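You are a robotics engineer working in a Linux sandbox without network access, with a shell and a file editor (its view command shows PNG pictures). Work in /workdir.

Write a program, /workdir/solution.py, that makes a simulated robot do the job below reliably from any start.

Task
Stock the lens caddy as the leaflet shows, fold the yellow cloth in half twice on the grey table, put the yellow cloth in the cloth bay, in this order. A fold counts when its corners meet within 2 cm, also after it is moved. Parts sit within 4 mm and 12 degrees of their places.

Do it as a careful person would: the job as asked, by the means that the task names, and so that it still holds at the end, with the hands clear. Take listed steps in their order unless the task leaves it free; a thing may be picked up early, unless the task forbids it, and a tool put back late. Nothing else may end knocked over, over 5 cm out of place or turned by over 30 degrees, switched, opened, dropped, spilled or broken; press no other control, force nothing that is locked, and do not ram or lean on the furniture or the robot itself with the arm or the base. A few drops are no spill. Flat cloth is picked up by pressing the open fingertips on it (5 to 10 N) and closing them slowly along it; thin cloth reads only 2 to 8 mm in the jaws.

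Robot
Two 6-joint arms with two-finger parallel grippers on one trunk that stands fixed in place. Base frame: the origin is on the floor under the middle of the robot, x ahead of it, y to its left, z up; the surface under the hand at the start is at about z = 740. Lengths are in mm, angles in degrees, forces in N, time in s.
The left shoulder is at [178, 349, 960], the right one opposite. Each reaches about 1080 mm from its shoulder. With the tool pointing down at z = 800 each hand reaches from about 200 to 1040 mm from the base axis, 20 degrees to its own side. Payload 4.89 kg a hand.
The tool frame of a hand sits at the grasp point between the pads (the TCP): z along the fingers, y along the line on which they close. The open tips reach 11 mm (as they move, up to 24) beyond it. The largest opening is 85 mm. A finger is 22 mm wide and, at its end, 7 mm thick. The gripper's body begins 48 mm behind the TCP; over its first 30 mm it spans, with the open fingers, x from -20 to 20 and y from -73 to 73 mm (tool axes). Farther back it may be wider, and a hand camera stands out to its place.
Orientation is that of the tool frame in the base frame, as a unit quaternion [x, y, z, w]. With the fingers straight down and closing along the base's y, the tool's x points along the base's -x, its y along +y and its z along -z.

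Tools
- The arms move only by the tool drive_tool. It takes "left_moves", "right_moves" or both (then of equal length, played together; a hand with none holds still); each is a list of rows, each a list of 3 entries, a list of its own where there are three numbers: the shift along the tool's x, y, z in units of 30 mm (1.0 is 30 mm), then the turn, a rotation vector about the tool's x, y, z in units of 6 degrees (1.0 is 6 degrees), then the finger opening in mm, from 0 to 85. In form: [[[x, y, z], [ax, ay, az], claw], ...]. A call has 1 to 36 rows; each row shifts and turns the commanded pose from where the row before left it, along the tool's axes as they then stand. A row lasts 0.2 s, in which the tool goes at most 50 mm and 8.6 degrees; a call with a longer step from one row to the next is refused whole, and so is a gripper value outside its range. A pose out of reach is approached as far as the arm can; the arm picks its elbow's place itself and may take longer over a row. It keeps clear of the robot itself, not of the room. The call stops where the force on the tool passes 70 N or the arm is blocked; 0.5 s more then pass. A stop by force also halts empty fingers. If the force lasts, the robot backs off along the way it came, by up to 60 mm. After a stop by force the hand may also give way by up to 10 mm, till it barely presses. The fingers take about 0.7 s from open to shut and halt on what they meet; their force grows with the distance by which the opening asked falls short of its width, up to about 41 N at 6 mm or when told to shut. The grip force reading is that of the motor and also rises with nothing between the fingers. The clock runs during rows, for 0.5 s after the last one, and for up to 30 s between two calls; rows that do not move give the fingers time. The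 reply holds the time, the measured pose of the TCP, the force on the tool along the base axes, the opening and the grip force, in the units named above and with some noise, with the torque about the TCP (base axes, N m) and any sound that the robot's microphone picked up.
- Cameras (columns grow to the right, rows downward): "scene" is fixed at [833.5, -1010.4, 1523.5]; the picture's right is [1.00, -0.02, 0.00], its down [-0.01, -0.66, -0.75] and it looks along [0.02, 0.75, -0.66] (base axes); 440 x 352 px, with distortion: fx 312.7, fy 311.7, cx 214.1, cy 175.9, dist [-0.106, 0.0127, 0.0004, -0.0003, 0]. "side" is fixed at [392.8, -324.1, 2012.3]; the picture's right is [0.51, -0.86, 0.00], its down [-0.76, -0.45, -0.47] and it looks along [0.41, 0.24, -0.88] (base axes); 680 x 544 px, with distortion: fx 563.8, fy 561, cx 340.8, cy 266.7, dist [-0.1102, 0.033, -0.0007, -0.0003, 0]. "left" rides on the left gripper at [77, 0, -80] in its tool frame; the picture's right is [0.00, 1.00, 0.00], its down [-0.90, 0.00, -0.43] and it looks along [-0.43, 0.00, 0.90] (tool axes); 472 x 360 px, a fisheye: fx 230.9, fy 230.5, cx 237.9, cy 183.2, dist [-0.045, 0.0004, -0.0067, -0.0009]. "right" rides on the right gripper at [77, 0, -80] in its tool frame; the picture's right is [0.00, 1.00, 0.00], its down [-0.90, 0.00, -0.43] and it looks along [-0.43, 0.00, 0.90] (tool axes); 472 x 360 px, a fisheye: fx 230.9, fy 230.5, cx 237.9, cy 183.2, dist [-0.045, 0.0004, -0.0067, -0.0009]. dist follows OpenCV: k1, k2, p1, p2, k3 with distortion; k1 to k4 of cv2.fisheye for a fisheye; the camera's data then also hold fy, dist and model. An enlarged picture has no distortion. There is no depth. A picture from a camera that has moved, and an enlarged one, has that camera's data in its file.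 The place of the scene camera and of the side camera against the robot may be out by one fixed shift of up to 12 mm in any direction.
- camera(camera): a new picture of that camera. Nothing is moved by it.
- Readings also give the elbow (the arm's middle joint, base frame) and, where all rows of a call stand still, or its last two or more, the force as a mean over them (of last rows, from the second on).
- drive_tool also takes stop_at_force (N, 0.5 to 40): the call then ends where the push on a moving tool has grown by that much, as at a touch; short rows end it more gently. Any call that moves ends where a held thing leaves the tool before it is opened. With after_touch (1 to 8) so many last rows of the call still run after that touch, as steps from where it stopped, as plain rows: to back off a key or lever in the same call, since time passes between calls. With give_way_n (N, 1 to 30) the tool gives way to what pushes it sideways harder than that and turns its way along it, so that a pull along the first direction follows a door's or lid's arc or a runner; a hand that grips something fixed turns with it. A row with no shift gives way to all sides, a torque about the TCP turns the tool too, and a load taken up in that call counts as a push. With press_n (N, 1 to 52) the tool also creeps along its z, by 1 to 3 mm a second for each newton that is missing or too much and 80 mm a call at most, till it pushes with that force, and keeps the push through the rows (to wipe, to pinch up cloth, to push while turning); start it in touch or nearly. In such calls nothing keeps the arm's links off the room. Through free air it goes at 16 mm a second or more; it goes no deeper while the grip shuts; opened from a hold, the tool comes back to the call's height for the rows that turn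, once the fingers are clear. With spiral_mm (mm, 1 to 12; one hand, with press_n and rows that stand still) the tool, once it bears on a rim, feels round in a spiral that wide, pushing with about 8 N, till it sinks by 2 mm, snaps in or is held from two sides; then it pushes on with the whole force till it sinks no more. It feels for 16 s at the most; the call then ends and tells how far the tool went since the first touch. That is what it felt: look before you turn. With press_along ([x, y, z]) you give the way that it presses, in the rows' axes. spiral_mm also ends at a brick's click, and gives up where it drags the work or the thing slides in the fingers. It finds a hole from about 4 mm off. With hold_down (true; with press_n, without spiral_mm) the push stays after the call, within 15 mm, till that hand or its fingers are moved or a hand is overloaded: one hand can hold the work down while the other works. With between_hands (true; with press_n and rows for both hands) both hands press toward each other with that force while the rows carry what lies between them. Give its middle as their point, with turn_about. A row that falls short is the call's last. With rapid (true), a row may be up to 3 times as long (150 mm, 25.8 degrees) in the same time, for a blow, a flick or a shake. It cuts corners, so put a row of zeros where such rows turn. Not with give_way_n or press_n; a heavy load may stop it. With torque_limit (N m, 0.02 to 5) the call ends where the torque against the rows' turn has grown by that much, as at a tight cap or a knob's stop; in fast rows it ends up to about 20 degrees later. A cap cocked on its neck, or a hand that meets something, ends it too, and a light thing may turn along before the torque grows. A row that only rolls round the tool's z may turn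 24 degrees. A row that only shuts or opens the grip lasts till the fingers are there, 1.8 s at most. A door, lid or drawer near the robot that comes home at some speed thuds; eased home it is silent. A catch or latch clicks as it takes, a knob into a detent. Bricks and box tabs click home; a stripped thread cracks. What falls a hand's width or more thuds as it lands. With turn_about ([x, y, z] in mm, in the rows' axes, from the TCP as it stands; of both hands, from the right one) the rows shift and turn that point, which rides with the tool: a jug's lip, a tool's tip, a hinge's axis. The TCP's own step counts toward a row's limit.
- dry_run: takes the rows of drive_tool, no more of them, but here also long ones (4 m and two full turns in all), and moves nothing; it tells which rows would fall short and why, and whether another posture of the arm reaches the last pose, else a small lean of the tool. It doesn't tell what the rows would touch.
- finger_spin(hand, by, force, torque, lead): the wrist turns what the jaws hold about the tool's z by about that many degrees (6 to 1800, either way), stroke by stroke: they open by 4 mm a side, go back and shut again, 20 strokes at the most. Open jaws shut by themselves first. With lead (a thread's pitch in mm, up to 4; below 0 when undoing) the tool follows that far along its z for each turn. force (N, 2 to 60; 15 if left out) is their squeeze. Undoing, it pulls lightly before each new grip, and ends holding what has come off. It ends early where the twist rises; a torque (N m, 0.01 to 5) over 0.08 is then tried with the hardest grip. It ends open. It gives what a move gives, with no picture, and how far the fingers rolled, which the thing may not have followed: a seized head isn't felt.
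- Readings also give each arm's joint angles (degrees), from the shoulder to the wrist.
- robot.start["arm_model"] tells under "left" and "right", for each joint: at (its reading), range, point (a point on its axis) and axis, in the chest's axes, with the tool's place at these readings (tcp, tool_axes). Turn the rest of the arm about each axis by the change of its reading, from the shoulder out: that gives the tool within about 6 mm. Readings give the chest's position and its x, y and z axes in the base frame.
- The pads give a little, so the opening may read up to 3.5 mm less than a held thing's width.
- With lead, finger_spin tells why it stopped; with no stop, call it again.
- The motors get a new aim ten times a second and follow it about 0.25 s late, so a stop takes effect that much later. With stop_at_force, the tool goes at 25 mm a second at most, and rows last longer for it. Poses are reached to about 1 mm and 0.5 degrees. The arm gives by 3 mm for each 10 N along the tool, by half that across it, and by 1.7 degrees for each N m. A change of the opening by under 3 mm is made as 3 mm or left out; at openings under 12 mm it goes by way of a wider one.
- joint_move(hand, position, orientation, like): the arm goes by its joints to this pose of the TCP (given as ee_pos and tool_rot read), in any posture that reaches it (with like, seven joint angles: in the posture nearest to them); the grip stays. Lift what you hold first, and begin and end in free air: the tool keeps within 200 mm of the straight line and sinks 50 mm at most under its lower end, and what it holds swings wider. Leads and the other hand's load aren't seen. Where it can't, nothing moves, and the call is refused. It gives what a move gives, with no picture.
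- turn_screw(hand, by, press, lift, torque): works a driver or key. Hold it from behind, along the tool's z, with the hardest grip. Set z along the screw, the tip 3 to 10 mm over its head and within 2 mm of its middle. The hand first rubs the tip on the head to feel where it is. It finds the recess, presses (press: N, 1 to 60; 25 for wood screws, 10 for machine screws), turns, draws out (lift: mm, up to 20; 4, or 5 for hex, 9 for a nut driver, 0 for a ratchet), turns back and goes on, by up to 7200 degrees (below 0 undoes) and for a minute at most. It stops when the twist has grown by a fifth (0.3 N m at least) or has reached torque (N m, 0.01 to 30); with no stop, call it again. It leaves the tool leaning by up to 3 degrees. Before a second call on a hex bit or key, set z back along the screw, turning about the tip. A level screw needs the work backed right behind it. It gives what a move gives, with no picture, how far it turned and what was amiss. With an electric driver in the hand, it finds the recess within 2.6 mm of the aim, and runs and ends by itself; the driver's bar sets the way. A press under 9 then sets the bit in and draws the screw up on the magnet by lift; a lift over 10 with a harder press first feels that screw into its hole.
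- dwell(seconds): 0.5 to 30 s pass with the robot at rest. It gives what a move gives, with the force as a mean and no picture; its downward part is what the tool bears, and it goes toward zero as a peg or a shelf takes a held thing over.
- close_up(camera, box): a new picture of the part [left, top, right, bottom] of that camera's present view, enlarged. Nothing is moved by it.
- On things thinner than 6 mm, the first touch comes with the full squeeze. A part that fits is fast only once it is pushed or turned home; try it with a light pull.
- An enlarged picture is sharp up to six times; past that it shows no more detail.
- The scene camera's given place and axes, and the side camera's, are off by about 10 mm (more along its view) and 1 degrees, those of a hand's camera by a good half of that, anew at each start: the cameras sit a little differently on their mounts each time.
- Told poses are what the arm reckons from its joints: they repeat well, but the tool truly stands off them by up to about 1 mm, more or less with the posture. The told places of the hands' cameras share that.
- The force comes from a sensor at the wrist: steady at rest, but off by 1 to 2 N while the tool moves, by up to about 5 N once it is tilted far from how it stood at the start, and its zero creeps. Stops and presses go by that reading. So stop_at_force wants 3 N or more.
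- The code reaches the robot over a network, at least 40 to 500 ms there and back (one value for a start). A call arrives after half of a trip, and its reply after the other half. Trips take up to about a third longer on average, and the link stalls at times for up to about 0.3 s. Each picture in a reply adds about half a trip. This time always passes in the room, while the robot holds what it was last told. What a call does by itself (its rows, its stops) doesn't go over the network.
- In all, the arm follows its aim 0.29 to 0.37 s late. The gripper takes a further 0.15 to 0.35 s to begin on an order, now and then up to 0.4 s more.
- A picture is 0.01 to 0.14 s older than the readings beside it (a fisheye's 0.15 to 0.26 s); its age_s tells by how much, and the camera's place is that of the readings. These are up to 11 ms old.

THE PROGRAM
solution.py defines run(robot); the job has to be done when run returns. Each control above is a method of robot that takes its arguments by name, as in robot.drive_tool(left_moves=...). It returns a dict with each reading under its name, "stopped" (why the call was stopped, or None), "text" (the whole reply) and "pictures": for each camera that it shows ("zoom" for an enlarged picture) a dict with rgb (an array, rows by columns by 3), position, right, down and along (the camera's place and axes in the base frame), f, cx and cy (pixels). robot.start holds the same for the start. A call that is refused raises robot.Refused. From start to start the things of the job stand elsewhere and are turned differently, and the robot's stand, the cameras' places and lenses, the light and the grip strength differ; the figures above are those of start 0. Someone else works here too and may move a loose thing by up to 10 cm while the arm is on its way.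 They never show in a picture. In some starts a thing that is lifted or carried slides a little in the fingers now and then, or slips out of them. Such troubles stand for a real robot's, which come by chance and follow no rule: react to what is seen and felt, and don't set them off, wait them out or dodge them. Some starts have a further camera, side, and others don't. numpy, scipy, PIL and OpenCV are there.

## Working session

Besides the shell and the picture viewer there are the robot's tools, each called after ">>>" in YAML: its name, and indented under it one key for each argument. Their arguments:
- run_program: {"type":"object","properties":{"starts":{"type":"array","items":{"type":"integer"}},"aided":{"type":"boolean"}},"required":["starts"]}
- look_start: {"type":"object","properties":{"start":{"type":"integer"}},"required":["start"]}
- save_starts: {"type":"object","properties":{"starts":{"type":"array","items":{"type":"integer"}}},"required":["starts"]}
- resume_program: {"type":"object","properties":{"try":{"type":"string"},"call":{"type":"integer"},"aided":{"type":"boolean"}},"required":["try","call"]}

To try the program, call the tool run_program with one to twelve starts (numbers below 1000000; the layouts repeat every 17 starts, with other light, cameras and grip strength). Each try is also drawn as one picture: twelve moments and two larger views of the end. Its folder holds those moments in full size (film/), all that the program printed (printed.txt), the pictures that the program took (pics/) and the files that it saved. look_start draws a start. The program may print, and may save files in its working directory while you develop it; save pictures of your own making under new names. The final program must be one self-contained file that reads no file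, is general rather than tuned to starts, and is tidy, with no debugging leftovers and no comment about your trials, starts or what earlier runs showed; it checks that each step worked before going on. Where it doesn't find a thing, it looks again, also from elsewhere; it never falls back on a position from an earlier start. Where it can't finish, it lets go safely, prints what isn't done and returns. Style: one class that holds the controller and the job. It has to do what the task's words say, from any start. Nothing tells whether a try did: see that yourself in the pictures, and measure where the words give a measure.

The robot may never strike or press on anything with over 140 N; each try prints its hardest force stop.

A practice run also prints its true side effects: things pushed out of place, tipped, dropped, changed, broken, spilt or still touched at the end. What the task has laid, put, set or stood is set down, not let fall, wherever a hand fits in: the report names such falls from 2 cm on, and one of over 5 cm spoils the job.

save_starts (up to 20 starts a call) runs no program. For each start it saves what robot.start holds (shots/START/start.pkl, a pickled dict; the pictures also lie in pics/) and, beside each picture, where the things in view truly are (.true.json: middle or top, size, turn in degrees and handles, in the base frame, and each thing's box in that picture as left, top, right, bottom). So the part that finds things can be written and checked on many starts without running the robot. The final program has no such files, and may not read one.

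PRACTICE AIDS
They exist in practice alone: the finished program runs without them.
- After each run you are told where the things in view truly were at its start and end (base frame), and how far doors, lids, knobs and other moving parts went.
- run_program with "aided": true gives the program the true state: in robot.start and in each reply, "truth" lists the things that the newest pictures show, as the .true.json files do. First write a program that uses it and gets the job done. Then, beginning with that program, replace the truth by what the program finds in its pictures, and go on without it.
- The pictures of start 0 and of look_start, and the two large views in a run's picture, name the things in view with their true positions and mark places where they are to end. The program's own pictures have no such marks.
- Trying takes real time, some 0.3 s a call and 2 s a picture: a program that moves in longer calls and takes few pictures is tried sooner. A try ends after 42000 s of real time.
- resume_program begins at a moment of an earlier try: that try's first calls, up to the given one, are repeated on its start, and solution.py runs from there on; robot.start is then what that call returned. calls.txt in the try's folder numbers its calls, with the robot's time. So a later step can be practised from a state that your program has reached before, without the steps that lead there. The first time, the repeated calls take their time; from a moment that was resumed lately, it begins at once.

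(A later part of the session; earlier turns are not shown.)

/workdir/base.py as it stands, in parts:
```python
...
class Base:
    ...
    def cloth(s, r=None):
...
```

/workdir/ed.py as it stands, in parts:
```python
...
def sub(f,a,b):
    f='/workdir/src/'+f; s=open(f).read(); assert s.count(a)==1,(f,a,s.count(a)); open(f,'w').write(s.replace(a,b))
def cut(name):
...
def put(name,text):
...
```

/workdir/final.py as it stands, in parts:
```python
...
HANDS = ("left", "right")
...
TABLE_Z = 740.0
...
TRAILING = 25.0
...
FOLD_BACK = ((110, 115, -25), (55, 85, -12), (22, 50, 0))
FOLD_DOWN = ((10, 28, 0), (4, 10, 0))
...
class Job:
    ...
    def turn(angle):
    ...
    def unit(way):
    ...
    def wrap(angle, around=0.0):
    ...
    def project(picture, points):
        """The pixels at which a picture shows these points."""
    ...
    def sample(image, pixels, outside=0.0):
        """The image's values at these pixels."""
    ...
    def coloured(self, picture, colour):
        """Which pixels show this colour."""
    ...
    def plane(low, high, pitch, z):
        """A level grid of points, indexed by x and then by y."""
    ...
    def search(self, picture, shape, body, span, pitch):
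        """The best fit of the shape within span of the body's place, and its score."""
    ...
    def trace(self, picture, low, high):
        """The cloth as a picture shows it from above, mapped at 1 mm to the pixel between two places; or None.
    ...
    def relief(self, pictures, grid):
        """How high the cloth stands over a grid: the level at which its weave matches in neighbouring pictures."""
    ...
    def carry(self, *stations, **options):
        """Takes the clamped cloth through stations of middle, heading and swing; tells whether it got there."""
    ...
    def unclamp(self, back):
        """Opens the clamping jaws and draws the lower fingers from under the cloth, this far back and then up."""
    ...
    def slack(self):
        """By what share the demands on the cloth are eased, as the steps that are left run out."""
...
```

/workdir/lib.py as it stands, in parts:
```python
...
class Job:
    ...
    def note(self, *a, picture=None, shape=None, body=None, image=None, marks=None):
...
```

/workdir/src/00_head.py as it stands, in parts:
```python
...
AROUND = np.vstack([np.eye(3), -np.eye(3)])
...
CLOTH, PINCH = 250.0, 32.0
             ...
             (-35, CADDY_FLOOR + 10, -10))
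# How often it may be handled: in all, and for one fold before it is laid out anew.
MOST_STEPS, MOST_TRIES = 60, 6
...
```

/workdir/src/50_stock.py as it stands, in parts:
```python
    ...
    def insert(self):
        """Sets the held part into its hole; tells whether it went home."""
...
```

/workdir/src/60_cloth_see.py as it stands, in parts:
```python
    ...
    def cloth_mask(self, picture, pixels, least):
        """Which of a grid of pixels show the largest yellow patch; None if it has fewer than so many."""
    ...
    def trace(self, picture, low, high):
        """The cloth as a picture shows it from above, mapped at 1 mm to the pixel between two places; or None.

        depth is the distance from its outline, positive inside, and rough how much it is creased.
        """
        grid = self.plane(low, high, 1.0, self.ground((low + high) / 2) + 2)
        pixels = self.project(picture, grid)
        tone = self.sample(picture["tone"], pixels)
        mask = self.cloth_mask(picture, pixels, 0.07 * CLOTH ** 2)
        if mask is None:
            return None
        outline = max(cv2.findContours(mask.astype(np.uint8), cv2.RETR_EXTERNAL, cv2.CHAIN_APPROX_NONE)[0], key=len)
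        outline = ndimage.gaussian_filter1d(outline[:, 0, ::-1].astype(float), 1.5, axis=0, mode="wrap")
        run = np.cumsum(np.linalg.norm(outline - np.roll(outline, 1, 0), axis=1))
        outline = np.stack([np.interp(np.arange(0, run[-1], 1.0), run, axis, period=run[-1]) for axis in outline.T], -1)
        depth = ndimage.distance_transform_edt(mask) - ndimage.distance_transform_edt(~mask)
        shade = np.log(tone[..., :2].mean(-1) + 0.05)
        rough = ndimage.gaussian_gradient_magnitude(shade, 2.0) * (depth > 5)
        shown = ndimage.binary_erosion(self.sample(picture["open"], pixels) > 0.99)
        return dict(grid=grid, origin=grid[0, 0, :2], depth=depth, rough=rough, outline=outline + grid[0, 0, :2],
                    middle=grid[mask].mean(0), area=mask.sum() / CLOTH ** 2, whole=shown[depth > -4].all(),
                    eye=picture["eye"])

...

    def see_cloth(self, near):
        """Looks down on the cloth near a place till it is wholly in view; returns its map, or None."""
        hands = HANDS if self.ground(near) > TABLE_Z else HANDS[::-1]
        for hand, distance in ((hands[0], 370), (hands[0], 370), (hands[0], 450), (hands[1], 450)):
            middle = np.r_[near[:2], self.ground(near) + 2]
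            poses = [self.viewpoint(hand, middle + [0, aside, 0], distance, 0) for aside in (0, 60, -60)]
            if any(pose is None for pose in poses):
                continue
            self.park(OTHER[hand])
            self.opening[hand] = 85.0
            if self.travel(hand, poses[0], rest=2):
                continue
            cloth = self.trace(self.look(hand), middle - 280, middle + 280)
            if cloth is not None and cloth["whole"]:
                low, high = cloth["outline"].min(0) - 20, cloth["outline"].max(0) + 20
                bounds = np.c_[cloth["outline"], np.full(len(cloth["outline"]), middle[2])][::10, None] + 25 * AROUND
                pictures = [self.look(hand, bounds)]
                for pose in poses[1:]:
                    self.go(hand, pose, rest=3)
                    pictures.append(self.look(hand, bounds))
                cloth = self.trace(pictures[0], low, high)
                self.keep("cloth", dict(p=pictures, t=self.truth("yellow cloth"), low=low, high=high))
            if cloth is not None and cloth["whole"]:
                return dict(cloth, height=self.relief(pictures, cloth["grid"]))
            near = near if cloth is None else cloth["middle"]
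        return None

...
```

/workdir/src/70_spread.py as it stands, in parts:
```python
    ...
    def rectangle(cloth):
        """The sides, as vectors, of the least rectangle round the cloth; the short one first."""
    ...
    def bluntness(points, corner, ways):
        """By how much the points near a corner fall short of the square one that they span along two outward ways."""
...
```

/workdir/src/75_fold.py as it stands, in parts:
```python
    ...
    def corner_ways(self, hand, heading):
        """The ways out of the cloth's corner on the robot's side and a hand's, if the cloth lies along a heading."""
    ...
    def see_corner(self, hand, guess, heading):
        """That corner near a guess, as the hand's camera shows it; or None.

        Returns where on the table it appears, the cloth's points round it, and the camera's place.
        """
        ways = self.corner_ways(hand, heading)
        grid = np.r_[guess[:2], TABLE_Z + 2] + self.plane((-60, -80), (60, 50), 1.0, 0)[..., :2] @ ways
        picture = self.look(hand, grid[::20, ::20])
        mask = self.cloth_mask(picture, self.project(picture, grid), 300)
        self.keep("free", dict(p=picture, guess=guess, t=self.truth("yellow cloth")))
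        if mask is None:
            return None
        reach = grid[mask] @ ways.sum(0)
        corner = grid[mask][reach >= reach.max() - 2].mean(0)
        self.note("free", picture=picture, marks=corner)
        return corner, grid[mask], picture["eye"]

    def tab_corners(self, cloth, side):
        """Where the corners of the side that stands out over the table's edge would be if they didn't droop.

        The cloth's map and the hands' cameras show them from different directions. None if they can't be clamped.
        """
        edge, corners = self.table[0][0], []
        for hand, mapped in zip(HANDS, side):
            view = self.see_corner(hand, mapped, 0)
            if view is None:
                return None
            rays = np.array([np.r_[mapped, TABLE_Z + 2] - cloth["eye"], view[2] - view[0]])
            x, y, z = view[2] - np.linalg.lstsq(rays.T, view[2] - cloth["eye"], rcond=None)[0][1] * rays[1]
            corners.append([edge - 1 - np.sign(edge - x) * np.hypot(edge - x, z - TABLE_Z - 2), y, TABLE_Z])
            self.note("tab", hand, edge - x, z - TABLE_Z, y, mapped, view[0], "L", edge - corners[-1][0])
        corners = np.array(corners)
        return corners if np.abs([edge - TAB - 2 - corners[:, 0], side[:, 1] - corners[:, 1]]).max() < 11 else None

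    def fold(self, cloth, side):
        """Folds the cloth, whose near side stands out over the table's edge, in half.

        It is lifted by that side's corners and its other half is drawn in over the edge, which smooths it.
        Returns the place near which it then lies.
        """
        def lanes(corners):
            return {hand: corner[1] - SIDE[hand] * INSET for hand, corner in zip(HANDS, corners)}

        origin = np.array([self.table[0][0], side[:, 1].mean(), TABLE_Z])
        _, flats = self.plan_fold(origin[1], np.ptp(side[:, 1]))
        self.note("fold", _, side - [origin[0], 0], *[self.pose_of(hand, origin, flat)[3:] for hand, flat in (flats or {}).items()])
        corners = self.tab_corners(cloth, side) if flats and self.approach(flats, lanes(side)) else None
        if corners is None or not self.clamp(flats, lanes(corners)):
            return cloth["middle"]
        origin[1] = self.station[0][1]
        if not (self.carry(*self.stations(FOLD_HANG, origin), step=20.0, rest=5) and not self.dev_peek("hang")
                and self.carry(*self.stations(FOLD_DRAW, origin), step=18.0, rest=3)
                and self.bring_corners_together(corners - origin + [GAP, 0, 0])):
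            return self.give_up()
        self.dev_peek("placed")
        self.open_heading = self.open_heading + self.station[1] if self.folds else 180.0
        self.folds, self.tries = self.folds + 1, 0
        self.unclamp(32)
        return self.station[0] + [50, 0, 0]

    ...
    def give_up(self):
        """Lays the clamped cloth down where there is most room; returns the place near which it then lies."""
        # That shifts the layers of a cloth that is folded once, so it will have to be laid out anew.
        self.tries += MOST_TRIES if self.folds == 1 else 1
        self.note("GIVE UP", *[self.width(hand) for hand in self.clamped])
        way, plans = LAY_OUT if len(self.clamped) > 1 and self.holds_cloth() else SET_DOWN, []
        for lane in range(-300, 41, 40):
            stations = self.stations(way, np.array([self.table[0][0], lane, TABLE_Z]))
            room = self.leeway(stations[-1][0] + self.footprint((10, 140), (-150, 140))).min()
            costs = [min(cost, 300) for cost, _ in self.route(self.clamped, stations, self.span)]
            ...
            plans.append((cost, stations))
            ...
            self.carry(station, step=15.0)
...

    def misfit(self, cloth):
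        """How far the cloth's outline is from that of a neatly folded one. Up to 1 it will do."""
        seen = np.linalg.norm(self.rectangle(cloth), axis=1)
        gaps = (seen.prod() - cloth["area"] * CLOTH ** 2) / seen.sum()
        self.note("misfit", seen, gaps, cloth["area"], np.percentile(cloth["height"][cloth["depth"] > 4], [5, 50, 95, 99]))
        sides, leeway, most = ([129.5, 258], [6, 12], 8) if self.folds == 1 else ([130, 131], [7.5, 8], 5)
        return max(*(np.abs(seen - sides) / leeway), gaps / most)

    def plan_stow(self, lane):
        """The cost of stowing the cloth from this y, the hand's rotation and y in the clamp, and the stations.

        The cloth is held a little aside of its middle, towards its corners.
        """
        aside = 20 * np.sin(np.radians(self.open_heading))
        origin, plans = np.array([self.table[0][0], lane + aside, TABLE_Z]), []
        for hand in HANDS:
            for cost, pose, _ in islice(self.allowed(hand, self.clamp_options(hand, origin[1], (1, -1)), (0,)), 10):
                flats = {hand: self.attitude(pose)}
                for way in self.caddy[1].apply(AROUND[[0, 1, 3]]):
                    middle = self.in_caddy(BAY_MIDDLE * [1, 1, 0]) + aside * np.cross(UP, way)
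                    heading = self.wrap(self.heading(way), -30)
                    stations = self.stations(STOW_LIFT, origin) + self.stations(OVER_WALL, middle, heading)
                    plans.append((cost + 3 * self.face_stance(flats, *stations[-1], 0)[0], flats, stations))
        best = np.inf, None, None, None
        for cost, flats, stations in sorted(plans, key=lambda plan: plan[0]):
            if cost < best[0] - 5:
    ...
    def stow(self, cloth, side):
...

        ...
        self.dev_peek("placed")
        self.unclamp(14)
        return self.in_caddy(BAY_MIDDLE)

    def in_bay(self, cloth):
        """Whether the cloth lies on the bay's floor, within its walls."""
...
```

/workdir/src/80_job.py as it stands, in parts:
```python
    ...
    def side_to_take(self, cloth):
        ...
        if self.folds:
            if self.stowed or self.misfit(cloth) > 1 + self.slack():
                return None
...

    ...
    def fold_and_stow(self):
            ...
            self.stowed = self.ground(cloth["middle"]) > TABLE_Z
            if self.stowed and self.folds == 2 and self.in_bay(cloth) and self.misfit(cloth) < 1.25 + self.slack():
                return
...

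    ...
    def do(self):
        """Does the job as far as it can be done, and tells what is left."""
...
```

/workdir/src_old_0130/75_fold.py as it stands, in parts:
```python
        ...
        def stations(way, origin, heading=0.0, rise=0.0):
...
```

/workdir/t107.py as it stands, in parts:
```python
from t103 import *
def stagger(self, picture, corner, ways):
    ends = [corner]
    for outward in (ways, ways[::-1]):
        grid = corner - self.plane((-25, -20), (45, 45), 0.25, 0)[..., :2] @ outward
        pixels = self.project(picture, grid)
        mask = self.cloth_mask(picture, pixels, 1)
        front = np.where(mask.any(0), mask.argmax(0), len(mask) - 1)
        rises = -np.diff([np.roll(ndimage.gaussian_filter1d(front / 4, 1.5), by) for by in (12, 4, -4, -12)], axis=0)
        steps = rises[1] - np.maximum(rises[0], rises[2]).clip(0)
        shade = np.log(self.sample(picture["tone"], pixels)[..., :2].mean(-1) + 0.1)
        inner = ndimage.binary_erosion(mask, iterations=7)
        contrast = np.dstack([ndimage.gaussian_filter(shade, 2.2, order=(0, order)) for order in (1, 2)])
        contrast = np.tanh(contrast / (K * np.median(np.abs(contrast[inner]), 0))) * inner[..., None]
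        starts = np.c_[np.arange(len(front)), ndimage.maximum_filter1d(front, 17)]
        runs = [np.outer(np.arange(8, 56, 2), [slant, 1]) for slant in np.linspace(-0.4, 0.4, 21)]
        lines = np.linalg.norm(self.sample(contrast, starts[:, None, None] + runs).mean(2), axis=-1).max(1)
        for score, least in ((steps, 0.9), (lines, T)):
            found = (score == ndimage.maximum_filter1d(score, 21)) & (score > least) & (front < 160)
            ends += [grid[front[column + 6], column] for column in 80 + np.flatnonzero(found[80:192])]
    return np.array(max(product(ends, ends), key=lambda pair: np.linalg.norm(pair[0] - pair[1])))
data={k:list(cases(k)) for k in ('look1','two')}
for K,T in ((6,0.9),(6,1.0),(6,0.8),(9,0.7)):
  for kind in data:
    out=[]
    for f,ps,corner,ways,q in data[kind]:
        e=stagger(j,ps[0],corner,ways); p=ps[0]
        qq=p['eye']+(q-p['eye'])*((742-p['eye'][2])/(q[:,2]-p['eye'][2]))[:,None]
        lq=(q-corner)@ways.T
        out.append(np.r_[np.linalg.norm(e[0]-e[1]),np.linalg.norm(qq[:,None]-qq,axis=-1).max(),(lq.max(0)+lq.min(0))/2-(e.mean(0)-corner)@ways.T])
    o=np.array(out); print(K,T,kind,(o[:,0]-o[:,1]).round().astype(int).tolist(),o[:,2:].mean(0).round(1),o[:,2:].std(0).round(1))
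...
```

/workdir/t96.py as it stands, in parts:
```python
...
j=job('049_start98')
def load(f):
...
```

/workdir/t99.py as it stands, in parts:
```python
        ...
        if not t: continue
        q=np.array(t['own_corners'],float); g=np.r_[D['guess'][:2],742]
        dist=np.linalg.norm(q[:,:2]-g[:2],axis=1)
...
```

```bash
cd /workdir; cat > /tmp/e2.py <<'EOF'
import sys; sys.path.insert(0,'/workdir')
from ed import *
sub('60_cloth_see.py','''whole=shown[depth > -4].all(),
                    eye=picture["eye"])''','''whole=shown[depth > -4].all(),
                    picture=picture)''')
sub('60_cloth_see.py','''    def see_cloth(self, near):''','''    def stagger(self, picture, corner, ways):
        """The two ends of hems that lie farthest apart at a corner of the folded cloth, whose ways out are given.

        A lower layer that stands out shows as a step in the outline, an upper one that falls short as a line.
        """
        ends = [corner]
        for outward in (ways, ways[::-1]):
            grid = corner - self.plane((-25, -20), (45, 45), 0.25, 0)[..., :2] @ outward
            pixels = self.project(picture, grid)
            mask = self.cloth_mask(picture, pixels, 8000)
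            if mask is None:
                continue
            front = np.where(mask.any(0), mask.argmax(0), len(mask) - 1)
            hem = ndimage.gaussian_filter1d(front / 4, 1.5)
            rises = -np.diff([np.roll(hem, by) for by in (12, 4, -4, -12)], axis=0)
            steps = rises[1] - np.maximum(rises[0], rises[2]).clip(0)
            shade = np.log(self.sample(picture["tone"], pixels)[..., :2].mean(-1) + 0.1)
            inner = ndimage.binary_erosion(mask, iterations=7)
            contrast = np.dstack([ndimage.gaussian_filter(shade, 2.2, order=(0, order)) for order in (1, 2)])
            contrast = np.tanh(contrast / (6 * np.median(np.abs(contrast[inner]), 0) + 1e-6)) * inner[..., None]
            starts = np.c_[np.arange(len(front)), ndimage.maximum_filter1d(front, 17)]
            runs = [np.outer(np.arange(8, 56, 2), [slant, 1]) for slant in np.linspace(-0.4, 0.4, 21)]
            lines = np.linalg.norm(self.sample(contrast, starts[:, None, None] + runs).mean(2), axis=-1).max(1)
            for score, least in ((steps, 0.9), (lines, 0.95)):
                found = (score == ndimage.maximum_filter1d(score, 21)) & (score > least) & (front < 160)
                ends += [grid[front[column + 6], column] for column in 80 + np.flatnonzero(found[80:192])]
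        return np.array(max(product(ends, ends), key=lambda pair: np.linalg.norm(pair[0] - pair[1])))

    def see_cloth(self, near):''')
sub('75_fold.py','''the cloth's points round it, and the camera's place.''','''the cloth's points round it, and the picture.''')
sub('75_fold.py','''        return corner, grid[mask], picture["eye"]''','''        return corner, grid[mask], picture''')
sub('75_fold.py','''        edge, corners = self.table[0][0], []
''','''        edge, above, corners = self.table[0][0], cloth["picture"]["eye"], []
''')
sub('75_fold.py','''            rays = np.array([np.r_[mapped, TABLE_Z + 2] - cloth["eye"], view[2] - view[0]])
            x, y, z = view[2] - np.linalg.lstsq(rays.T, view[2] - cloth["eye"], rcond=None)[0][1] * rays[1]
''','''            eye = view[2]["eye"]
            rays = np.array([np.r_[mapped, TABLE_Z + 2] - above, eye - view[0]])
            x, y, z = eye - np.linalg.lstsq(rays.T, eye - above, rcond=None)[0][1] * rays[1]
''')
sub('75_fold.py','''        self.open_heading = self.open_heading + self.station[1] if self.folds else 180.0
''','''        self.open_heading = 180 + self.station[1] - 45 * self.folds * self.open_side()
''')
put('bring_corners_together','''
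    def open_side(self):
        """1 if the cloth's own corners lie on its left, -1 if on its right."""
        return 1 if self.wrap(self.open_heading) > 0 else -1

    def bring_corners_together(self, held):
        """Lays the held corners, given from the middle between the fingertips, back on those that lie on the table.

        Those shift as the cloth bends over, so they are looked at anew on the way. Tells whether they lay well.
        """
        free = np.array([self.table[0][0] + TRAILING, self.station[0][1], TABLE_Z]) + held * [-1, 1, 0]
        # A cloth that is folded once has its own corners only on its open side, two in a pair.
        shares, pair = 0.5 + self.folds * self.open_side() * np.array([0.5, -0.5]), np.zeros((2, 3))
        bias = np.array([1.0, 1.5 * self.open_side(), 1.0] if self.folds else [-2.0, 0.0, -2.0])
        for way, step, most in ((FOLD_BACK, 12.0, 13), (FOLD_DOWN, 5.0, 20), (FOLD_DOWN[-1:], 3.0, 20)):
            self.dev_peek("look")
            views = [self.see_corner(hand, guess, self.station[1]) for hand, guess in zip(HANDS, free)]
            if None in views:
                return False
            guesses, free = free, np.array([corner for corner, _, _ in views])
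            heading = self.heading(free[0] - free[1]) - self.heading(held[0] - held[1])
            flaws = [self.bluntness(points, corner, self.corner_ways(hand, heading))
                     for hand, share, (corner, points, _) in zip(HANDS, shares, views) if share]
            flaws.append(abs(np.linalg.norm(held[0] - held[1]) - np.linalg.norm(free[0] - free[1])))
            flaws.append((free - guesses)[:, 0].max() - 9)
            if self.folds and way is FOLD_BACK:
                corner, _, picture = views[shares.argmax()]
                pair = self.stagger(picture, corner, self.corner_ways(HANDS[shares.argmax()], heading)) - corner
                flaws.append(np.linalg.norm(pair[0] - pair[1]))
                self.note("pair", pair)
            self.dev_free(free[:, :2], flaws, (free - guesses)[:, :2])
            meeting = shares @ (free - self.turn(heading).apply(held)) + pair.mean(0) + bias
            if (max(flaws) > most + 8 * self.slack()
                    or not self.carry(*self.stations(way, meeting, heading), step=step, rest=3)):
                return False
        return True
''')
EOF
python3 /tmp/e2.py; grep -n '"eye"\]' src/7*.py src/8*.py src/6*.py; grep -n "def wrap" -A4 src/*.py; grep -n "open_heading" src/*.py; cat t105.py
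```

```text
src/75_fold.py:40:        edge, above, corners = self.table[0][0], cloth["picture"]["eye"], []
src/75_fold.py:45:            eye = view[2]["eye"]
src/10_motion.py:21:    def wrap(angle, around=0.0):
src/10_motion.py-22-        return (angle - around + 180.0) % 360.0 - 180.0 + around
src/10_motion.py-23-
src/10_motion.py-24-    def bearing(self, hand, wrist):
src/10_motion.py-25-        """The heading of the arm's plane when its wrist is at that point."""
src/05_init.py:38:        self.open_heading = 0.0
src/70_spread.py:144:        corner = side[np.argmax(side @ self.turn(self.open_heading).apply(AROUND[0])[:2])]
src/72_edge.py:106:        self.open_heading += angle
src/75_fold.py:74:        self.open_heading = 180 + self.station[1] - 45 * self.folds * self.open_side()
src/75_fold.py:81:        return 1 if self.wrap(self.open_heading) > 0 else -1
src/75_fold.py:145:        aside = 20 * np.sin(np.radians(self.open_heading))
from t103 import *
import replay
ims=[]
for S,looks,tabs,afters in ((96,(525,526),(517,518),(541,557,581)),(101,(474,475),(466,467),(490,506,532)),(103,(459,460),(451,452),(475,491,516))):
    J=job('049_start%d'%S)
    for n,hand in zip(looks+tabs,HANDS*2):
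        p=pic(J,n,hand,0.0 if n in looks else 85.0); ways=J.corner_ways(hand,0)
        H,W=p['rgb'].shape[:2]; g=J.plane((300,-450),(700,250),2.0,742); u=J.project(p,g); guess=g.reshape(-1,3)[np.linalg.norm(u-[W/2,H/2],axis=-1).argmin()]
        grid=guess+J.plane((-60,-70),(60,60),1.0,0)[...,:2]@ways
        mask=J.cloth_mask(p,J.project(p,grid),300); reach=grid[mask]@ways.sum(0); corner=grid[mask][reach>=reach.max()-2].mean(0)
        e=hem_ends(J,p,corner,ways,0.9,4.4); print(S,n,hand,corner.round(),np.linalg.norm(e[:,None]-e,axis=-1).max().round(1))
        g=corner-J.plane((-30,-30),(36,36),0.2,0)[...,:2]@ways
        im=np.ascontiguousarray(J.sample(p['rgb'],J.project(p,g)).clip(0,255).astype(np.uint8))
        for x in e: u=((corner-x)@ways.T+30)*5; cv2.circle(im,(int(u[1]),int(u[0])),3,(255,0,0),1)
        cv2.putText(im,'%d %d %s'%(S,n,hand),(3,14),0,0.5,(0,0,0)); ims.append(im)
    for n in afters:
        hand='left' if n==afters[-1] else 'right'
        ps=[pic(J,k,hand) for k in sorted(x for x in J.files if x>=n)[:3]]; p=ps[0]
        mid=p['pose'][:3]+J.attitude(p['pose']).apply(370*SIGHT+CAMERA_PLACE)
        c=J.trace(p,mid-130,mid+130); h=J.relief(ps,c['grid'])
        a,b=(J.unit(np.r_[w,0]) for w in J.rectangle(c)); o=np.c_[c['outline'],np.full(len(c['outline']),c['middle'][2])]; r=[]
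        for sa,sb in product((1,-1),repeat=2):
            ways=np.array([sa*a,sb*b]); corner=o[(o@ways.sum(0)).argmax()]; e=hem_ends(J,p,corner,ways,0.9,4.4)
            near=(np.linalg.norm(c['grid']-corner,axis=-1)<18)&(c['depth']>0)
            r.append((corner[:2].round().tolist(),np.linalg.norm(e[:,None]-e,axis=-1).max().round(1).item(),np.percentile(h[near],[50,90]).round().tolist()))
        print(S,n,r)
tiles(ims,4,400)
```

```bash
cd /workdir; grep -h "free corners 1" runs/04[78]_start*/log.txt | cut -c20-260 | head -70
```

```text
free corners 1 blunt [4.8,4.3,0.2] shifts [[9.2,12.9],[-10.6,18.8]] err [[-1.4,0.6,1.0],[-3.4,-11.4,2.0]] [[15.9,107.0,2.0],[17.9,119.0,1.0]]
free corners 1 blunt [2.2,2.6,-5.1] shifts [[1.4,0.7],[3.9,-1.5]] err [[-0.8,0.9,1.0],[-3.8,-12.1,2.0]] [[13.0,108.5,2.0],[39.0,112.5,73.0]]
free corners 1 blunt [2.6,0.6,-8.5] shifts [[0.5,1.2],[-2.0,-1.6]] err [[-2.3,-0.4,1.0],[5.7,-5.4,33.0]] [[15.0,110.1,2.0],[25.0,118.1,33.0]]
free corners 1 blunt [7.8,2.0,-9.5] shifts [[-0.5,7.2],[-6.3,9.5]] err [[-0.6,1.1,3.0],[1.4,3.1,2.0]] [[7.6,122.7,3.0],[9.6,124.7,2.0]]
free corners 1 blunt [5.1,0.5,-8.0] shifts [[0.6,1.6],[1.0,-1.0]] err [[-1.2,-0.6,4.0],[0.8,1.4,2.0]] [[33.5,118.7,72.0],[6.5,123.7,4.0]]
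free corners 1 blunt [5.2,1.2,-8.7] shifts [[0.3,0.4],[-0.7,-0.2]] err [[0.5,1.0,1.0],[-1.5,-1.0,4.0]] [[17.3,122.0,33.0],[7.3,124.0,4.0]]
free corners 1 blunt [10.6,5.2,-4.5] shifts [[4.5,5.1],[-9.7,11.0]] err [[-2.0,1.0,4.0],[-0.0,4.0,1.0]] [[10.7,120.1,4.0],[12.7,123.1,1.0]]
free corners 1 blunt [5.7,3.0,-4.9] shifts [[4.1,2.2],[0.8,0.3]] err [[-1.1,1.8,1.0],[-3.1,-0.2,4.0]] [[34.9,114.7,72.0],[38.9,114.7,67.0]]
free corners 1 blunt [6.0,1.6,-9.0] shifts [[-0.3,1.4],[0.0,0.0]] err [[-0.8,0.4,1.0],[-3.8,-1.6,5.0]] [[11.9,120.7,5.0],[20.9,119.7,32.0]]
free corners 1 blunt [11.7,3.2,-3.3] shifts [[5.7,12.5],[-9.6,16.8]] err [[-2.3,2.3,1.0],[-6.3,-7.7,2.0]] [[11.0,110.3,2.0],[15.0,120.3,1.0]]
free corners 1 blunt [5.3,2.0,-5.5] shifts [[3.5,1.6],[2.4,0.6]] err [[-1.8,1.7,1.0],[-6.8,-8.3,2.0]] [[11.6,110.6,2.0],[43.6,110.6,65.0]]
free corners 1 blunt [6.0,1.0,-9.6] shifts [[-0.7,1.0],[-0.6,0.0]] err [[-1.1,0.6,1.0],[7.9,-2.4,30.0]] [[10.2,110.6,1.0],[30.2,115.6,24.0]]
free corners 1 blunt [5.6,3.7,-7.9] shifts [[0.1,0.9],[1.1,-2.9]] err [[-1.0,3.1,2.0],[-3.0,3.1,3.0]] [[0.3,126.3,3.0],[2.3,126.3,2.0]]
free corners 1 blunt [3.5,4.4,-6.8] shifts [[2.2,1.8],[-2.1,1.3]] err [[0.8,1.3,2.0],[-1.2,2.3,3.0]] [[31.4,106.1,69.0],[29.4,119.1,72.0]]
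free corners 1 blunt [4.4,5.3,-8.8] shifts [[0.2,0.7],[-1.0,-0.2]] err [[0.6,0.6,2.0],[-1.4,1.6,3.0]] [[15.4,109.2,29.0],[14.4,122.2,33.0]]
free corners 1 blunt [12.3,5.9,-4.6] shifts [[4.4,10.1],[-8.4,16.6]] err [[-3.1,-3.9,9.0],[0.9,5.1,1.0]] [[9.6,112.3,9.0],[13.6,121.3,1.0]]
free corners 1 blunt [6.0,0.8,-5.0] shifts [[3.5,3.5],[4.0,-1.6]] err [[-1.6,1.5,1.0],[-6.6,-6.5,9.0]] [[5.6,114.9,9.0],[30.6,111.9,72.0]]
free corners 1 blunt [4.0,0.9,-9.6] shifts [[-0.8,-0.1],[-0.6,-0.0]] err [[-0.9,1.6,1.0],[4.1,-3.4,33.0]] [[7.2,113.9,10.0],[16.2,117.9,33.0]]
free corners 1 blunt [11.1,2.0,-0.3] shifts [[8.7,7.5],[-1.5,6.0]] err [[-0.6,-1.3,2.0],[-1.6,1.7,1.0]] [[11.3,118.3,2.0],[10.3,121.3,1.0]]
free corners 1 blunt [6.0,4.3,-7.7] shifts [[1.3,1.2],[1.0,-1.0]] err [[-0.9,0.5,1.0],[0.1,-2.5,2.0]] [[35.3,111.4,71.0],[12.3,119.4,2.0]]
free corners 1 blunt [5.3,4.9,-8.9] shifts [[0.1,0.9],[-1.1,0.4]] err [[-1.0,-0.4,1.0],[1.0,-3.4,2.0]] [[20.4,114.0,30.0],[14.4,119.0,2.0]]
free corners 1 blunt [5.2,2.1,-9.1] shifts [[-5.8,-9.0],[-0.1,-6.6]] err [[7.4,-119.6,3.0],[5.4,-120.6,1.0]] [[-0.8,0.5,3.0],[-2.8,-0.5,1.0]]
free corners 1 blunt [3.0,0.1,-8.1] shifts [[0.8,0.9],[0.9,-1.1]] err [[31.6,-108.6,70.0],[7.6,-120.6,3.0]] [[-0.7,1.6,3.0],[-2.7,-0.4,1.0]]
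free corners 1 blunt [3.0,0.1,-9.7] shifts [[-0.7,-0.2],[-0.7,-0.3]] err [[16.3,-110.4,30.0],[8.3,-120.4,4.0]] [[-0.0,2.0,4.0],[-2.0,-0.0,1.0]]
free corners 1 blunt [7.2,9.0,8.2] shifts [[7.1,5.9],[17.2,15.2]] err [[5.0,-1.5,18.0],[5.0,3.5,9.0]] [[-2.7,108.2,18.0],[-2.7,113.2,9.0]]
free corners 1 blunt [8.4,10.1,3.1] shifts [[2.5,-1.6],[12.1,0.6]] err [[-2.5,-0.9,18.0],[-1.5,4.1,9.0]] [[-19.8,106.6,18.0],[9.2,108.6,72.0]]
free corners 1 blunt [8.1,7.8,-5.0] shifts [[4.0,0.1],[2.9,-2.3]] err [[-3.5,-3.0,19.0],[-5.5,2.0,10.0]] [[-8.7,107.9,31.0],[-19.7,106.9,19.0]]
free corners 1 blunt [7.8,4.9,-13.4] shifts [[-7.9,4.7],[-4.4,9.6]] err [[1.9,2.3,6.0],[4.9,5.3,2.0]] [[1.4,119.8,6.0],[4.4,122.8,2.0]]
free corners 1 blunt [8.0,2.5,-3.9] shifts [[5.1,1.6],[2.1,-0.8]] err [[-0.3,2.7,3.0],[-4.3,0.7,7.0]] [[29.2,110.6,67.0],[25.2,117.6,72.0]]
free corners 1 blunt [8.2,3.1,-7.7] shifts [[1.3,1.0],[0.8,1.7]] err [[-1.6,1.7,3.0],[-5.6,-0.3,7.0]] [[14.5,110.9,28.0],[-2.5,118.9,7.0]]
free corners 1 blunt [8.7,8.9,-9.5] shifts [[-0.5,11.1],[-12.3,20.5]] err [[-2.5,-2.3,4.0],[1.5,3.7,1.0]] [[8.6,111.9,4.0],[12.6,117.9,1.0]]
free corners 1 blunt [4.3,2.9,-2.1] shifts [[2.5,3.5],[6.9,-2.8]] err [[-1.0,0.1,1.0],[-5.0,-5.9,4.0]] [[27.7,105.7,72.0],[1.7,114.7,4.0]]
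free corners 1 blunt [2.1,1.2,-9.3] shifts [[-1.3,0.4],[-0.3,-1.4]] err [[0.3,-0.3,1.0],[-3.7,-6.3,4.0]] [[12.0,113.1,32.0],[2.0,116.1,4.0]]
free corners 1 blunt [9.9,7.2,-2.3] shifts [[-1.7,-19.1],[6.7,-11.3]] err [[15.4,-117.4,9.0],[15.4,-118.4,1.0]] [[2.9,-1.9,9.0],[2.9,-2.9,1.0]]
free corners 1 blunt [5.7,3.1,-2.6] shifts [[3.5,-0.0],[6.4,-3.8]] err [[35.9,-108.4,70.0],[37.9,-110.4,68.0]] [[-1.5,-0.1,1.0],[-1.5,0.9,9.0]]
free corners 1 blunt [5.0,2.4,-9.9] shifts [[-0.9,-0.3],[-1.2,-1.0]] err [[24.7,-114.2,30.0],[26.7,-116.2,27.0]] [[0.7,1.0,1.0],[0.7,2.0,10.0]]
free corners 1 blunt [3.7,0.7,-21.9] shifts [[-13.4,3.4],[-12.9,4.1]] err [[1.9,1.8,1.0],[-0.1,2.8,1.0]] [[4.5,124.3,1.0],[2.5,125.3,1.0]]
free corners 1 blunt [1.8,1.2,-8.2] shifts [[0.2,0.9],[0.8,-1.0]] err [[-0.2,1.9,2.0],[1.8,0.9,1.0]] [[32.7,120.3,68.0],[3.7,125.3,1.0]]
free corners 1 blunt [2.9,1.2,-8.3] shifts [[0.4,0.5],[0.7,0.5]] err [[1.4,0.4,1.0],[-0.6,1.4,2.0]] [[13.9,121.8,28.0],[2.9,124.8,1.0]]
free corners 1 blunt [10.5,7.3,-7.1] shifts [[1.9,22.6],[-13.3,16.5]] err [[-1.3,1.7,1.0],[-5.3,-6.3,5.0]] [[11.4,114.5,5.0],[15.4,122.5,1.0]]
free corners 1 blunt [7.5,9.5,-3.1] shifts [[-1.7,1.3],[5.9,-1.8]] err [[-0.6,0.4,1.0],[-5.6,-7.6,4.0]] [[3.5,116.3,4.0],[37.5,117.3,70.0]]
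free corners 1 blunt [7.0,10.7,-8.0] shifts [[-1.9,0.2],[1.0,-1.2]] err [[-0.8,0.3,1.0],[10.2,-1.7,29.0]] [[0.5,116.5,4.0],[16.5,123.5,29.0]]
free corners 1 blunt [6.8,1.2,-4.1] shifts [[4.9,18.8],[-3.1,18.3]] err [[-1.2,0.9,1.0],[-1.2,-5.1,2.0]] [[14.2,117.4,2.0],[14.2,123.4,1.0]]
free corners 1 blunt [5.6,2.2,-6.3] shifts [[2.7,0.8],[0.1,0.1]] err [[-0.9,1.1,1.0],[-0.9,-5.9,2.0]] [[40.1,106.4,75.0],[17.1,117.4,2.0]]
free corners 1 blunt [5.0,4.1,-9.7] shifts [[-0.7,1.1],[-1.0,-0.8]] err [[-0.2,0.1,1.0],[-1.2,-6.9,3.0]] [[25.1,111.2,35.0],[17.1,118.2,3.0]]
free corners 1 blunt [9.6,9.2,-8.6] shifts [[-3.4,-11.6],[0.4,-2.1]] err [[7.9,-111.6,2.0],[13.9,-113.6,6.0]] [[-1.2,-1.3,2.0],[4.8,-3.3,6.0]]
free corners 1 blunt [5.2,6.9,-3.6] shifts [[0.3,0.2],[5.4,-1.7]] err [[38.6,-106.7,70.0],[13.6,-113.7,2.0]] [[-0.6,-1.6,2.0],[5.4,-1.6,6.0]]
free corners 1 blunt [4.7,2.7,-6.0] shifts [[-1.8,2.0],[3.0,-1.5]] err [[30.4,-112.7,27.0],[27.4,-113.7,30.0]] [[0.3,-0.1,2.0],[6.3,-1.1,5.0]]
free corners 1 blunt [11.4,6.7,-12.8] shifts [[-11.9,-21.1],[-3.8,-13.7]] err [[14.9,-118.2,5.0],[14.9,-118.2,1.0]] [[2.0,-2.6,5.0],[2.0,-2.6,1.0]]
free corners 1 blunt [6.8,3.3,-3.4] shifts [[0.2,0.5],[5.6,-2.3]] err [[38.7,-107.7,74.0],[39.7,-108.7,71.0]] [[-0.5,-0.3,5.0],[-0.5,-1.3,1.0]]
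free corners 1 blunt [6.1,3.7,-9.6] shifts [[-0.6,-0.8],[-0.6,-0.3]] err [[26.3,-112.8,35.0],[28.3,-112.8,31.0]] [[-1.0,0.0,5.0],[0.0,-1.0,1.0]]
free corners 1 blunt [14.5,10.7,-14.8] shifts [[-5.8,9.8],[-10.5,20.8]] err [[1.4,0.6,6.0],[8.4,9.6,1.0]] [[9.0,110.7,6.0],[16.0,119.7,1.0]]
free corners 1 blunt [8.8,4.2,-6.9] shifts [[2.1,14.9],[-5.0,19.3]] err [[-1.3,1.1,1.0],[12.7,5.1,1.0]] [[6.5,118.3,1.0],[20.5,122.3,1.0]]
free corners 1 blunt [9.6,2.5,-5.7] shifts [[-2.0,0.3],[3.3,-1.6]] err [[-0.4,0.8,1.0],[13.6,4.8,1.0]] [[24.2,107.0,77.0],[2.2,120.0,1.0]]
free corners 1 blunt [9.4,1.0,-7.7] shifts [[-0.7,0.1],[1.3,-1.3]] err [[0.4,-0.4,1.0],[2.4,-10.4,38.0]] [[2.9,110.3,38.0],[0.9,120.3,1.0]]
```

```bash
cd /workdir; cat > t108.py <<'EOF'
from t103 import *
import collections
L=pickle.load(open('looks.pkl','rb'))
print(len(L)); 
for f,k,q,z in L[:14]: print(f,k,q.round().tolist(),round(z))
EOF
python3 t108.py
```

```text
97
runs/046_start60/k117_free.pkl free [[492.0, -230.0, 743.0], [491.0, -229.0, 741.0]] 876
runs/046_start60/k121_free.pkl free [[493.0, -230.0, 743.0], [492.0, -229.0, 741.0]] 810
runs/046_start62/k164_free.pkl free [[539.0, -264.0, 747.0], [532.0, -266.0, 744.0]] 873
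runs/046_start62/k168_free.pkl free [[541.0, -264.0, 747.0], [534.0, -266.0, 743.0]] 806
runs/046_start63/k122_free.pkl free [[599.0, -347.0, 741.0], [599.0, -341.0, 743.0]] 873
runs/046_start63/k126_free.pkl free [[599.0, -347.0, 741.0], [599.0, -341.0, 743.0]] 808
runs/046_start64/k125_free.pkl free [[595.0, -106.0, 741.0], [595.0, -91.0, 745.0]] 877
runs/046_start64/k129_free.pkl free [[594.0, -106.0, 741.0], [594.0, -91.0, 745.0]] 810
runs/046_start65/k154_free.pkl free [[595.0, -160.0, 741.0], [593.0, -148.0, 746.0]] 876
runs/046_start65/k158_free.pkl free [[595.0, -160.0, 741.0], [593.0, -148.0, 746.0]] 810
runs/046_start66/k121_free.pkl free [[600.0, -340.0, 741.0], [597.0, -331.0, 753.0]] 878
runs/046_start70/k120_free.pkl free [[544.0, -26.0, 742.0], [546.0, -21.0, 741.0]] 876
runs/046_start70/k124_free.pkl free [[543.0, -26.0, 742.0], [545.0, -21.0, 741.0]] 808
runs/046_start71/k123_free.pkl free [[591.0, -29.0, 742.0], [593.0, -21.0, 742.0]] 878
```

```bash
cd /workdir; cat > t108.py <<'EOF'
from t103 import *
L=pickle.load(open('looks.pkl','rb'))
def see(f):
    d,ps=load(f); p=ps[0]; ways=j.corner_ways(p['hand'],0)
    grid=np.r_[d['guess'][:2],742]+j.plane((-60,-80),(60,50),1.0,0)[...,:2]@ways
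    mask=j.cloth_mask(p,j.project(p,grid),300); reach=grid[mask]@ways.sum(0); corner=grid[mask][reach>=reach.max()-2].mean(0)
    return d,p,ways,corner
out=[]
for f,k,q,z in L:
    if not 830<z<900: continue
    n=int(re.search(r'k(\d+)_',f).group(1)); f3=f.replace('k%03d'%n,'k%03d'%(n+8))
    if not os.path.exists(f3): continue
    d,p,ways,c1=see(f); d3,p3,w3,c3=see(f3)
    if p3['hand']!=p['hand']: continue
    pair=j.stagger(p,c1,ways)
    q3=np.array(d3['t']['own_corners'],float); q3=np.array([q3[np.linalg.norm(q3-x,axis=1).argmin()] for x in q])
    true=q3.mean(0)
    e0=c3-true; e1=c3+pair.mean(0)-c1-true; e2=c3+pair.mean(0)-pair[np.linalg.norm(pair-c3,axis=1).argmin()]-true
    e3=pair.mean(0)-true
    out.append([e@ways.T for e in (e0,e1,e2,e3)]); print(f[5:24],np.round(out[-1],1).tolist(),round(np.linalg.norm(pair[0]-pair[1])))
o=np.array(out); print(o.mean(0).round(1).tolist(),o.std(0).round(1).tolist(),np.abs(o-o.mean(0)).max(0).round(1).tolist())
EOF
python3 t108.py
```

```text
047_start72/k122_fr [[-2.1, 6.5], [-0.3, 0.7], [-0.3, 0.7], [0.3, -0.8]] 12
047_start74/k116_fr [[-0.5, -0.6], [-0.5, -0.6], [-0.5, -0.6], [0.4, -2.1]] 0
047_start75/k171_fr [[-1.9, 0.1], [-1.0, 1.7], [-0.0, -1.8], [2.4, -1.4]] 5
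047_start78/k103_fr [[-4.2, 3.9], [-0.7, -0.2], [-0.7, -0.2], [1.7, -2.4]] 11
047_start79/k119_fr [[-1.0, -2.9], [0.8, -2.9], [0.8, -2.9], [2.7, -4.1]] 4
047_start80/k153_fr [[-2.7, 2.9], [1.3, 1.5], [1.3, -2.0], [3.9, -1.9]] 13
047_start81/k131_fr [[0.4, 0.4], [1.8, -1.7], [1.8, -1.7], [2.8, -2.3]] 5
047_start82/k102_fr [[-1.0, 0.8], [0.0, 0.0], [0.0, 0.0], [0.2, -1.2]] 2
048_start85/k106_fr [[-5.3, 1.6], [-1.8, -2.2], [-1.8, -2.2], [5.5, -1.9]] 10
048_start86/k107_fr [[-3.4, -0.8], [-5.2, 1.3], [-1.5, -3.0], [1.0, -1.2]] 6
048_start88/k109_fr [[-1.6, 3.2], [0.4, 3.7], [1.4, -0.5], [1.5, -0.2]] 10
048_start89/k105_fr [[0.4, 1.3], [-0.7, 3.2], [1.5, -0.6], [4.8, -1.5]] 4
048_start90/k146_fr [[0.4, -1.1], [1.4, -1.2], [1.4, -1.2], [1.9, -2.4]] 2
048_start91/k116_fr [[-2.9, 3.5], [1.5, -1.6], [1.5, -1.6], [-2.5, -2.3]] 13
048_start92/k106_fr [[-0.1, 2.8], [0.9, 1.0], [0.9, 1.0], [2.3, -0.3]] 4
048_start93/k133_fr [[0.1, -0.7], [0.1, -0.7], [0.1, -0.7], [8.8, -3.3]] 0
048_start94/k133_fr [[-0.1, -0.9], [-0.1, -0.9], [-0.1, -0.9], [4.5, -3.1]] 0
048_start95/k111_fr [[7.5, -2.4], [1.4, 0.1], [1.4, 0.1], [-1.5, -0.1]] 13
[[-1.0, 1.0], [-0.0, 0.1], [0.4, -1.0], [2.3, -1.8]] [[2.6, 2.4], [1.6, 1.7], [1.1, 1.1], [2.6, 1.1]] [[8.5, 5.5], [5.2, 3.6], [2.2, 2.0], [6.5, 2.3]]
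```

```bash
cd /workdir; cat > /tmp/e3.py <<'EOF'
import sys; sys.path.insert(0,'/workdir')
from ed import *
sub('75_fold.py','''            if self.folds and way is FOLD_BACK:
                corner, _, picture = views[shares.argmax()]
                pair = self.stagger(picture, corner, self.corner_ways(HANDS[shares.argmax()], heading)) - corner
                flaws.append(np.linalg.norm(pair[0] - pair[1]))
                self.note("pair", pair)
''','''            corner, _, picture = views[shares.argmax()]
            if self.folds and way is FOLD_BACK:
                pair = self.stagger(picture, corner, self.corner_ways(HANDS[shares.argmax()], heading))
                flaws.append(np.linalg.norm(pair[0] - pair[1]))
                self.note("pair", pair - corner)
            inward = pair.mean(0) - pair[np.linalg.norm(pair - corner, axis=1).argmin()]
''')
sub('75_fold.py','''+ pair.mean(0) + bias''','''+ inward + bias''')
sub('75_fold.py','''        # That shifts the layers of a cloth that is folded once, so it will have to be laid out anew.
        self.tries += MOST_TRIES if self.folds == 1 else 1
''','''        # That shifts the layers of a folded cloth, so it will have to be laid out anew.
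        self.tries += MOST_TRIES if self.folds else 1
''')
put('misfit','''
    def misfit(self, cloth):
        """How far the cloth's outline is from that of a neatly folded one. Up to 1 it will do."""
        seen = np.linalg.norm(self.rectangle(cloth), axis=1)
        gaps = (seen.prod() - cloth["area"] * CLOTH ** 2) / seen.sum()
        self.note("misfit", seen, gaps, cloth["area"], np.percentile(cloth["height"][cloth["depth"] > 4], [5, 50, 95, 99]))
        sides, leeway, most = ([129.5, 258], [6, 12], 8) if self.folds == 1 else ([130, 131], [7.5, 8], 5)
        return max(*(np.abs(seen - sides) / leeway), gaps / most)

    def gape(self, cloth):
        """How far apart the four corners of the twice folded cloth are seen to lie, beside and over each other."""
        ways = np.array([self.unit(np.r_[way, 0]) for way in self.rectangle(cloth)])
        ways *= np.sign(ways @ self.turn(self.open_heading).apply(AROUND[0]))[:, None]
        outline = np.insert(cloth["outline"], 2, cloth["middle"][2], axis=1)
        corner = outline[np.argmax(outline @ ways.sum(0))]
        pair = self.stagger(cloth["picture"], corner, ways)
        near = (np.linalg.norm(cloth["grid"] - corner, axis=-1) < 12) & (cloth["depth"] > 0)
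        self.note("gape", corner, pair - corner, np.percentile(cloth["height"][near], 75), picture=cloth["picture"], marks=pair)
        return np.hypot(np.linalg.norm(pair[0] - pair[1]), max(0.0, np.percentile(cloth["height"][near], 75)))

    def neat(self, cloth):
        """Whether the cloth lies folded as well as it has to. In the bay its outline may be a little less even."""
        return (self.misfit(cloth) < 1 + 0.25 * self.stowed + self.slack()
                and (self.folds == 1 or self.gape(cloth) < MOST_GAPE * (1 + self.slack())))
''')
sub('75_fold.py','''        aside = 20 * np.sin(np.radians(self.open_heading))
''','''        aside = 20 * self.open_side()
''')
sub('75_fold.py','''        self.unclamp(14)
''','''        self.open_heading += self.station[1]
        self.unclamp(14)
''')
sub('80_job.py','''if self.stowed or self.misfit(cloth) > 1 + self.slack():''','''if self.stowed or not self.neat(cloth):''')
sub('80_job.py','''self.in_bay(cloth) and self.misfit(cloth) < 1.25 + self.slack():''','''self.in_bay(cloth) and self.neat(cloth):''')
sub('00_head.py','''# How often it may be handled''','''# The corners of the folded cloth may be seen to lie this far apart: the picture doesn't show all of it.
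MOST_GAPE = 14.0
# How often it may be handled''')
EOF
python3 /tmp/e3.py; python3 strip.py; cat > t109.py <<'EOF'
from t103 import *
for f,m,q in pickle.load(open('twofold.pkl','rb')):
    if not 725<q[:,2].min()<760: continue
    d,ps=load(f); p=ps[0]
    j.caddy=(np.array([5000,0,740.]),j.caddy[1]); z=744 if np.mean(j.coloured(p,'blue'))>0.15 else 740
    j.ground=lambda x: z
    c=j.trace(p,d['low'],d['high'])
    if c is None: continue
    c['height']=j.relief(ps,c['grid'])
    j.open_heading=j.heading(q.mean(0)-c['middle'])+np.random.uniform(-15,15); j.folds=2
    print(f[5:21],z,'true',round(m),'gape',round(j.gape(c)),'misfit',round(j.misfit(c),2),'low',q[:,2].min()-z-2)
EOF
python3 t109.py
```

```text
2616 lines; 0 over 120; longest 120
046_start60/k129 740 true 13 gape 8 misfit 0.21 low -1.0
046_start60/k130 740 true 14 gape 5 misfit 0.13 low -6.0
046_start60/k144 744 true 17 gape 9 misfit 0.39 low -1.0
046_start63/k134 740 true 13 gape 9 misfit 0.14 low -1.0
046_start63/k135 740 true 18 gape 8 misfit 0.18 low -10.0
046_start64/k137 740 true 18 gape 0 misfit 0.41 low -1.0
046_start64/k138 740 true 18 gape 2 misfit 0.5 low -11.0
046_start64/k152 744 true 17 gape 2 misfit 0.36 low -1.0
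046_start65/k166 740 true 17 gape 1 misfit 0.19 low -1.0
046_start65/k167 740 true 18 gape 3 misfit 0.27 low -8.0
046_start65/k181 744 true 17 gape 4 misfit 0.58 low -1.0
046_start70/k134 740 true 9 gape 8 misfit 0.21 low -1.0
046_start70/k135 740 true 10 gape 8 misfit 0.25 low -11.0
046_start71/k137 740 true 14 gape 13 misfit 0.26 low 0.0
046_start71/k138 740 true 19 gape 9 misfit 0.28 low -11.0
046_start71/k152 744 true 16 gape 18 misfit 0.54 low 0.0
047_start72/k134 740 true 16 gape 5 misfit 0.26 low -1.0
047_start72/k135 740 true 15 gape 3 misfit 0.45 low -12.0
047_start72/k143 744 true 14 gape 3 misfit 0.3 low -1.0
047_start74/k128 740 true 4 gape 2 misfit 0.23 low -1.0
047_start74/k129 740 true 5 gape 0 misfit 0.27 low -6.0
047_start74/k138 744 true 3 gape 7 misfit 0.26 low -1.0
047_start75/k183 740 true 4 gape 8 misfit 0.19 low -1.0
047_start75/k184 740 true 13 gape 6 misfit 0.13 low -13.0
047_start78/k115 740 true 16 gape 15 misfit 0.32 low -1.0
047_start78/k116 740 true 18 gape 13 misfit 0.37 low -14.0
047_start78/k124 744 true 17 gape 13 misfit 0.74 low -1.0
047_start79/k131 740 true 10 gape 11 misfit 0.38 low 0.0
047_start79/k132 740 true 12 gape 11 misfit 0.3 low -9.0
047_start79/k140 744 true 13 gape 5 misfit 0.33 low 0.0
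047_start80/k165 740 true 12 gape 9 misfit 0.28 low -1.0
047_start80/k166 740 true 14 gape 11 misfit 0.2 low -11.0
047_start80/k174 744 true 11 gape 11 misfit 0.36 low -1.0
047_start81/k143 740 true 9 gape 4 misfit 0.28 low -1.0
047_start81/k144 740 true 15 gape 4 misfit 0.22 low -15.0
047_start81/k152 744 true 10 gape 5 misfit 0.4 low -2.0
047_start82/k112 740 true 9 gape 2 misfit 0.14 low -1.0
047_start82/k113 740 true 12 gape 2 misfit 0.13 low -11.0
047_start82/k121 744 true 7 gape 3 misfit 0.15 low -1.0
048_start85/k118 740 true 10 gape 12 misfit 0.61 low 4.0
048_start85/k119 740 true 12 gape 11 misfit 0.73 low -8.0
048_start85/k127 744 true 7 gape 6 misfit 0.82 low 1.0
048_start86/k119 740 true 9 gape 6 misfit 0.23 low -1.0
048_start86/k120 740 true 11 gape 5 misfit 0.34 low -9.0
048_start86/k128 744 true 9 gape 8 misfit 0.32 low -1.0
048_start88/k121 740 true 14 gape 8 misfit 0.43 low -1.0
048_start88/k122 740 true 19 gape 4 misfit 0.33 low -14.0
048_start88/k130 744 true 13 gape 9 misfit 0.25 low -1.0
048_start89/k115 740 true 14 gape 10 misfit 0.24 low -1.0
048_start89/k116 740 true 20 gape 2 misfit 0.25 low -16.0
048_start89/k124 744 true 8 gape 4 misfit 0.29 low -1.0
048_start90/k158 740 true 10 gape 8 misfit 0.26 low -1.0
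048_start90/k159 740 true 14 gape 7 misfit 0.21 low -8.0
048_start91/k128 740 true 17 gape 16 misfit 0.39 low -1.0
048_start91/k139 744 true 19 gape 19 misfit 0.73 low -1.0
048_start92/k118 740 true 14 gape 12 misfit 0.31 low -1.0
048_start92/k119 740 true 16 gape 10 misfit 0.42 low -13.0
048_start92/k127 744 true 9 gape 10 misfit 0.44 low -1.0
048_start93/k143 740 true 11 gape 3 misfit 0.41 low 0.0
048_start93/k144 740 true 11 gape 3 misfit 0.43 low -6.0
048_start93/k152 744 true 11 gape 11 misfit 0.7 low 1.0
048_start94/k143 740 true 7 gape 4 misfit 0.15 low -1.0
048_start94/k144 740 true 8 gape 2 misfit 0.25 low -6.0
048_start94/k152 744 true 7 gape 3 misfit 0.06 low -1.0
048_start95/k123 740 true 23 gape 22 misfit 0.55 low -1.0
048_start95/k124 740 true 23 gape 22 misfit 0.59 low -2.0
048_start95/k132 744 true 20 gape 21 misfit 0.55 low -1.0
```

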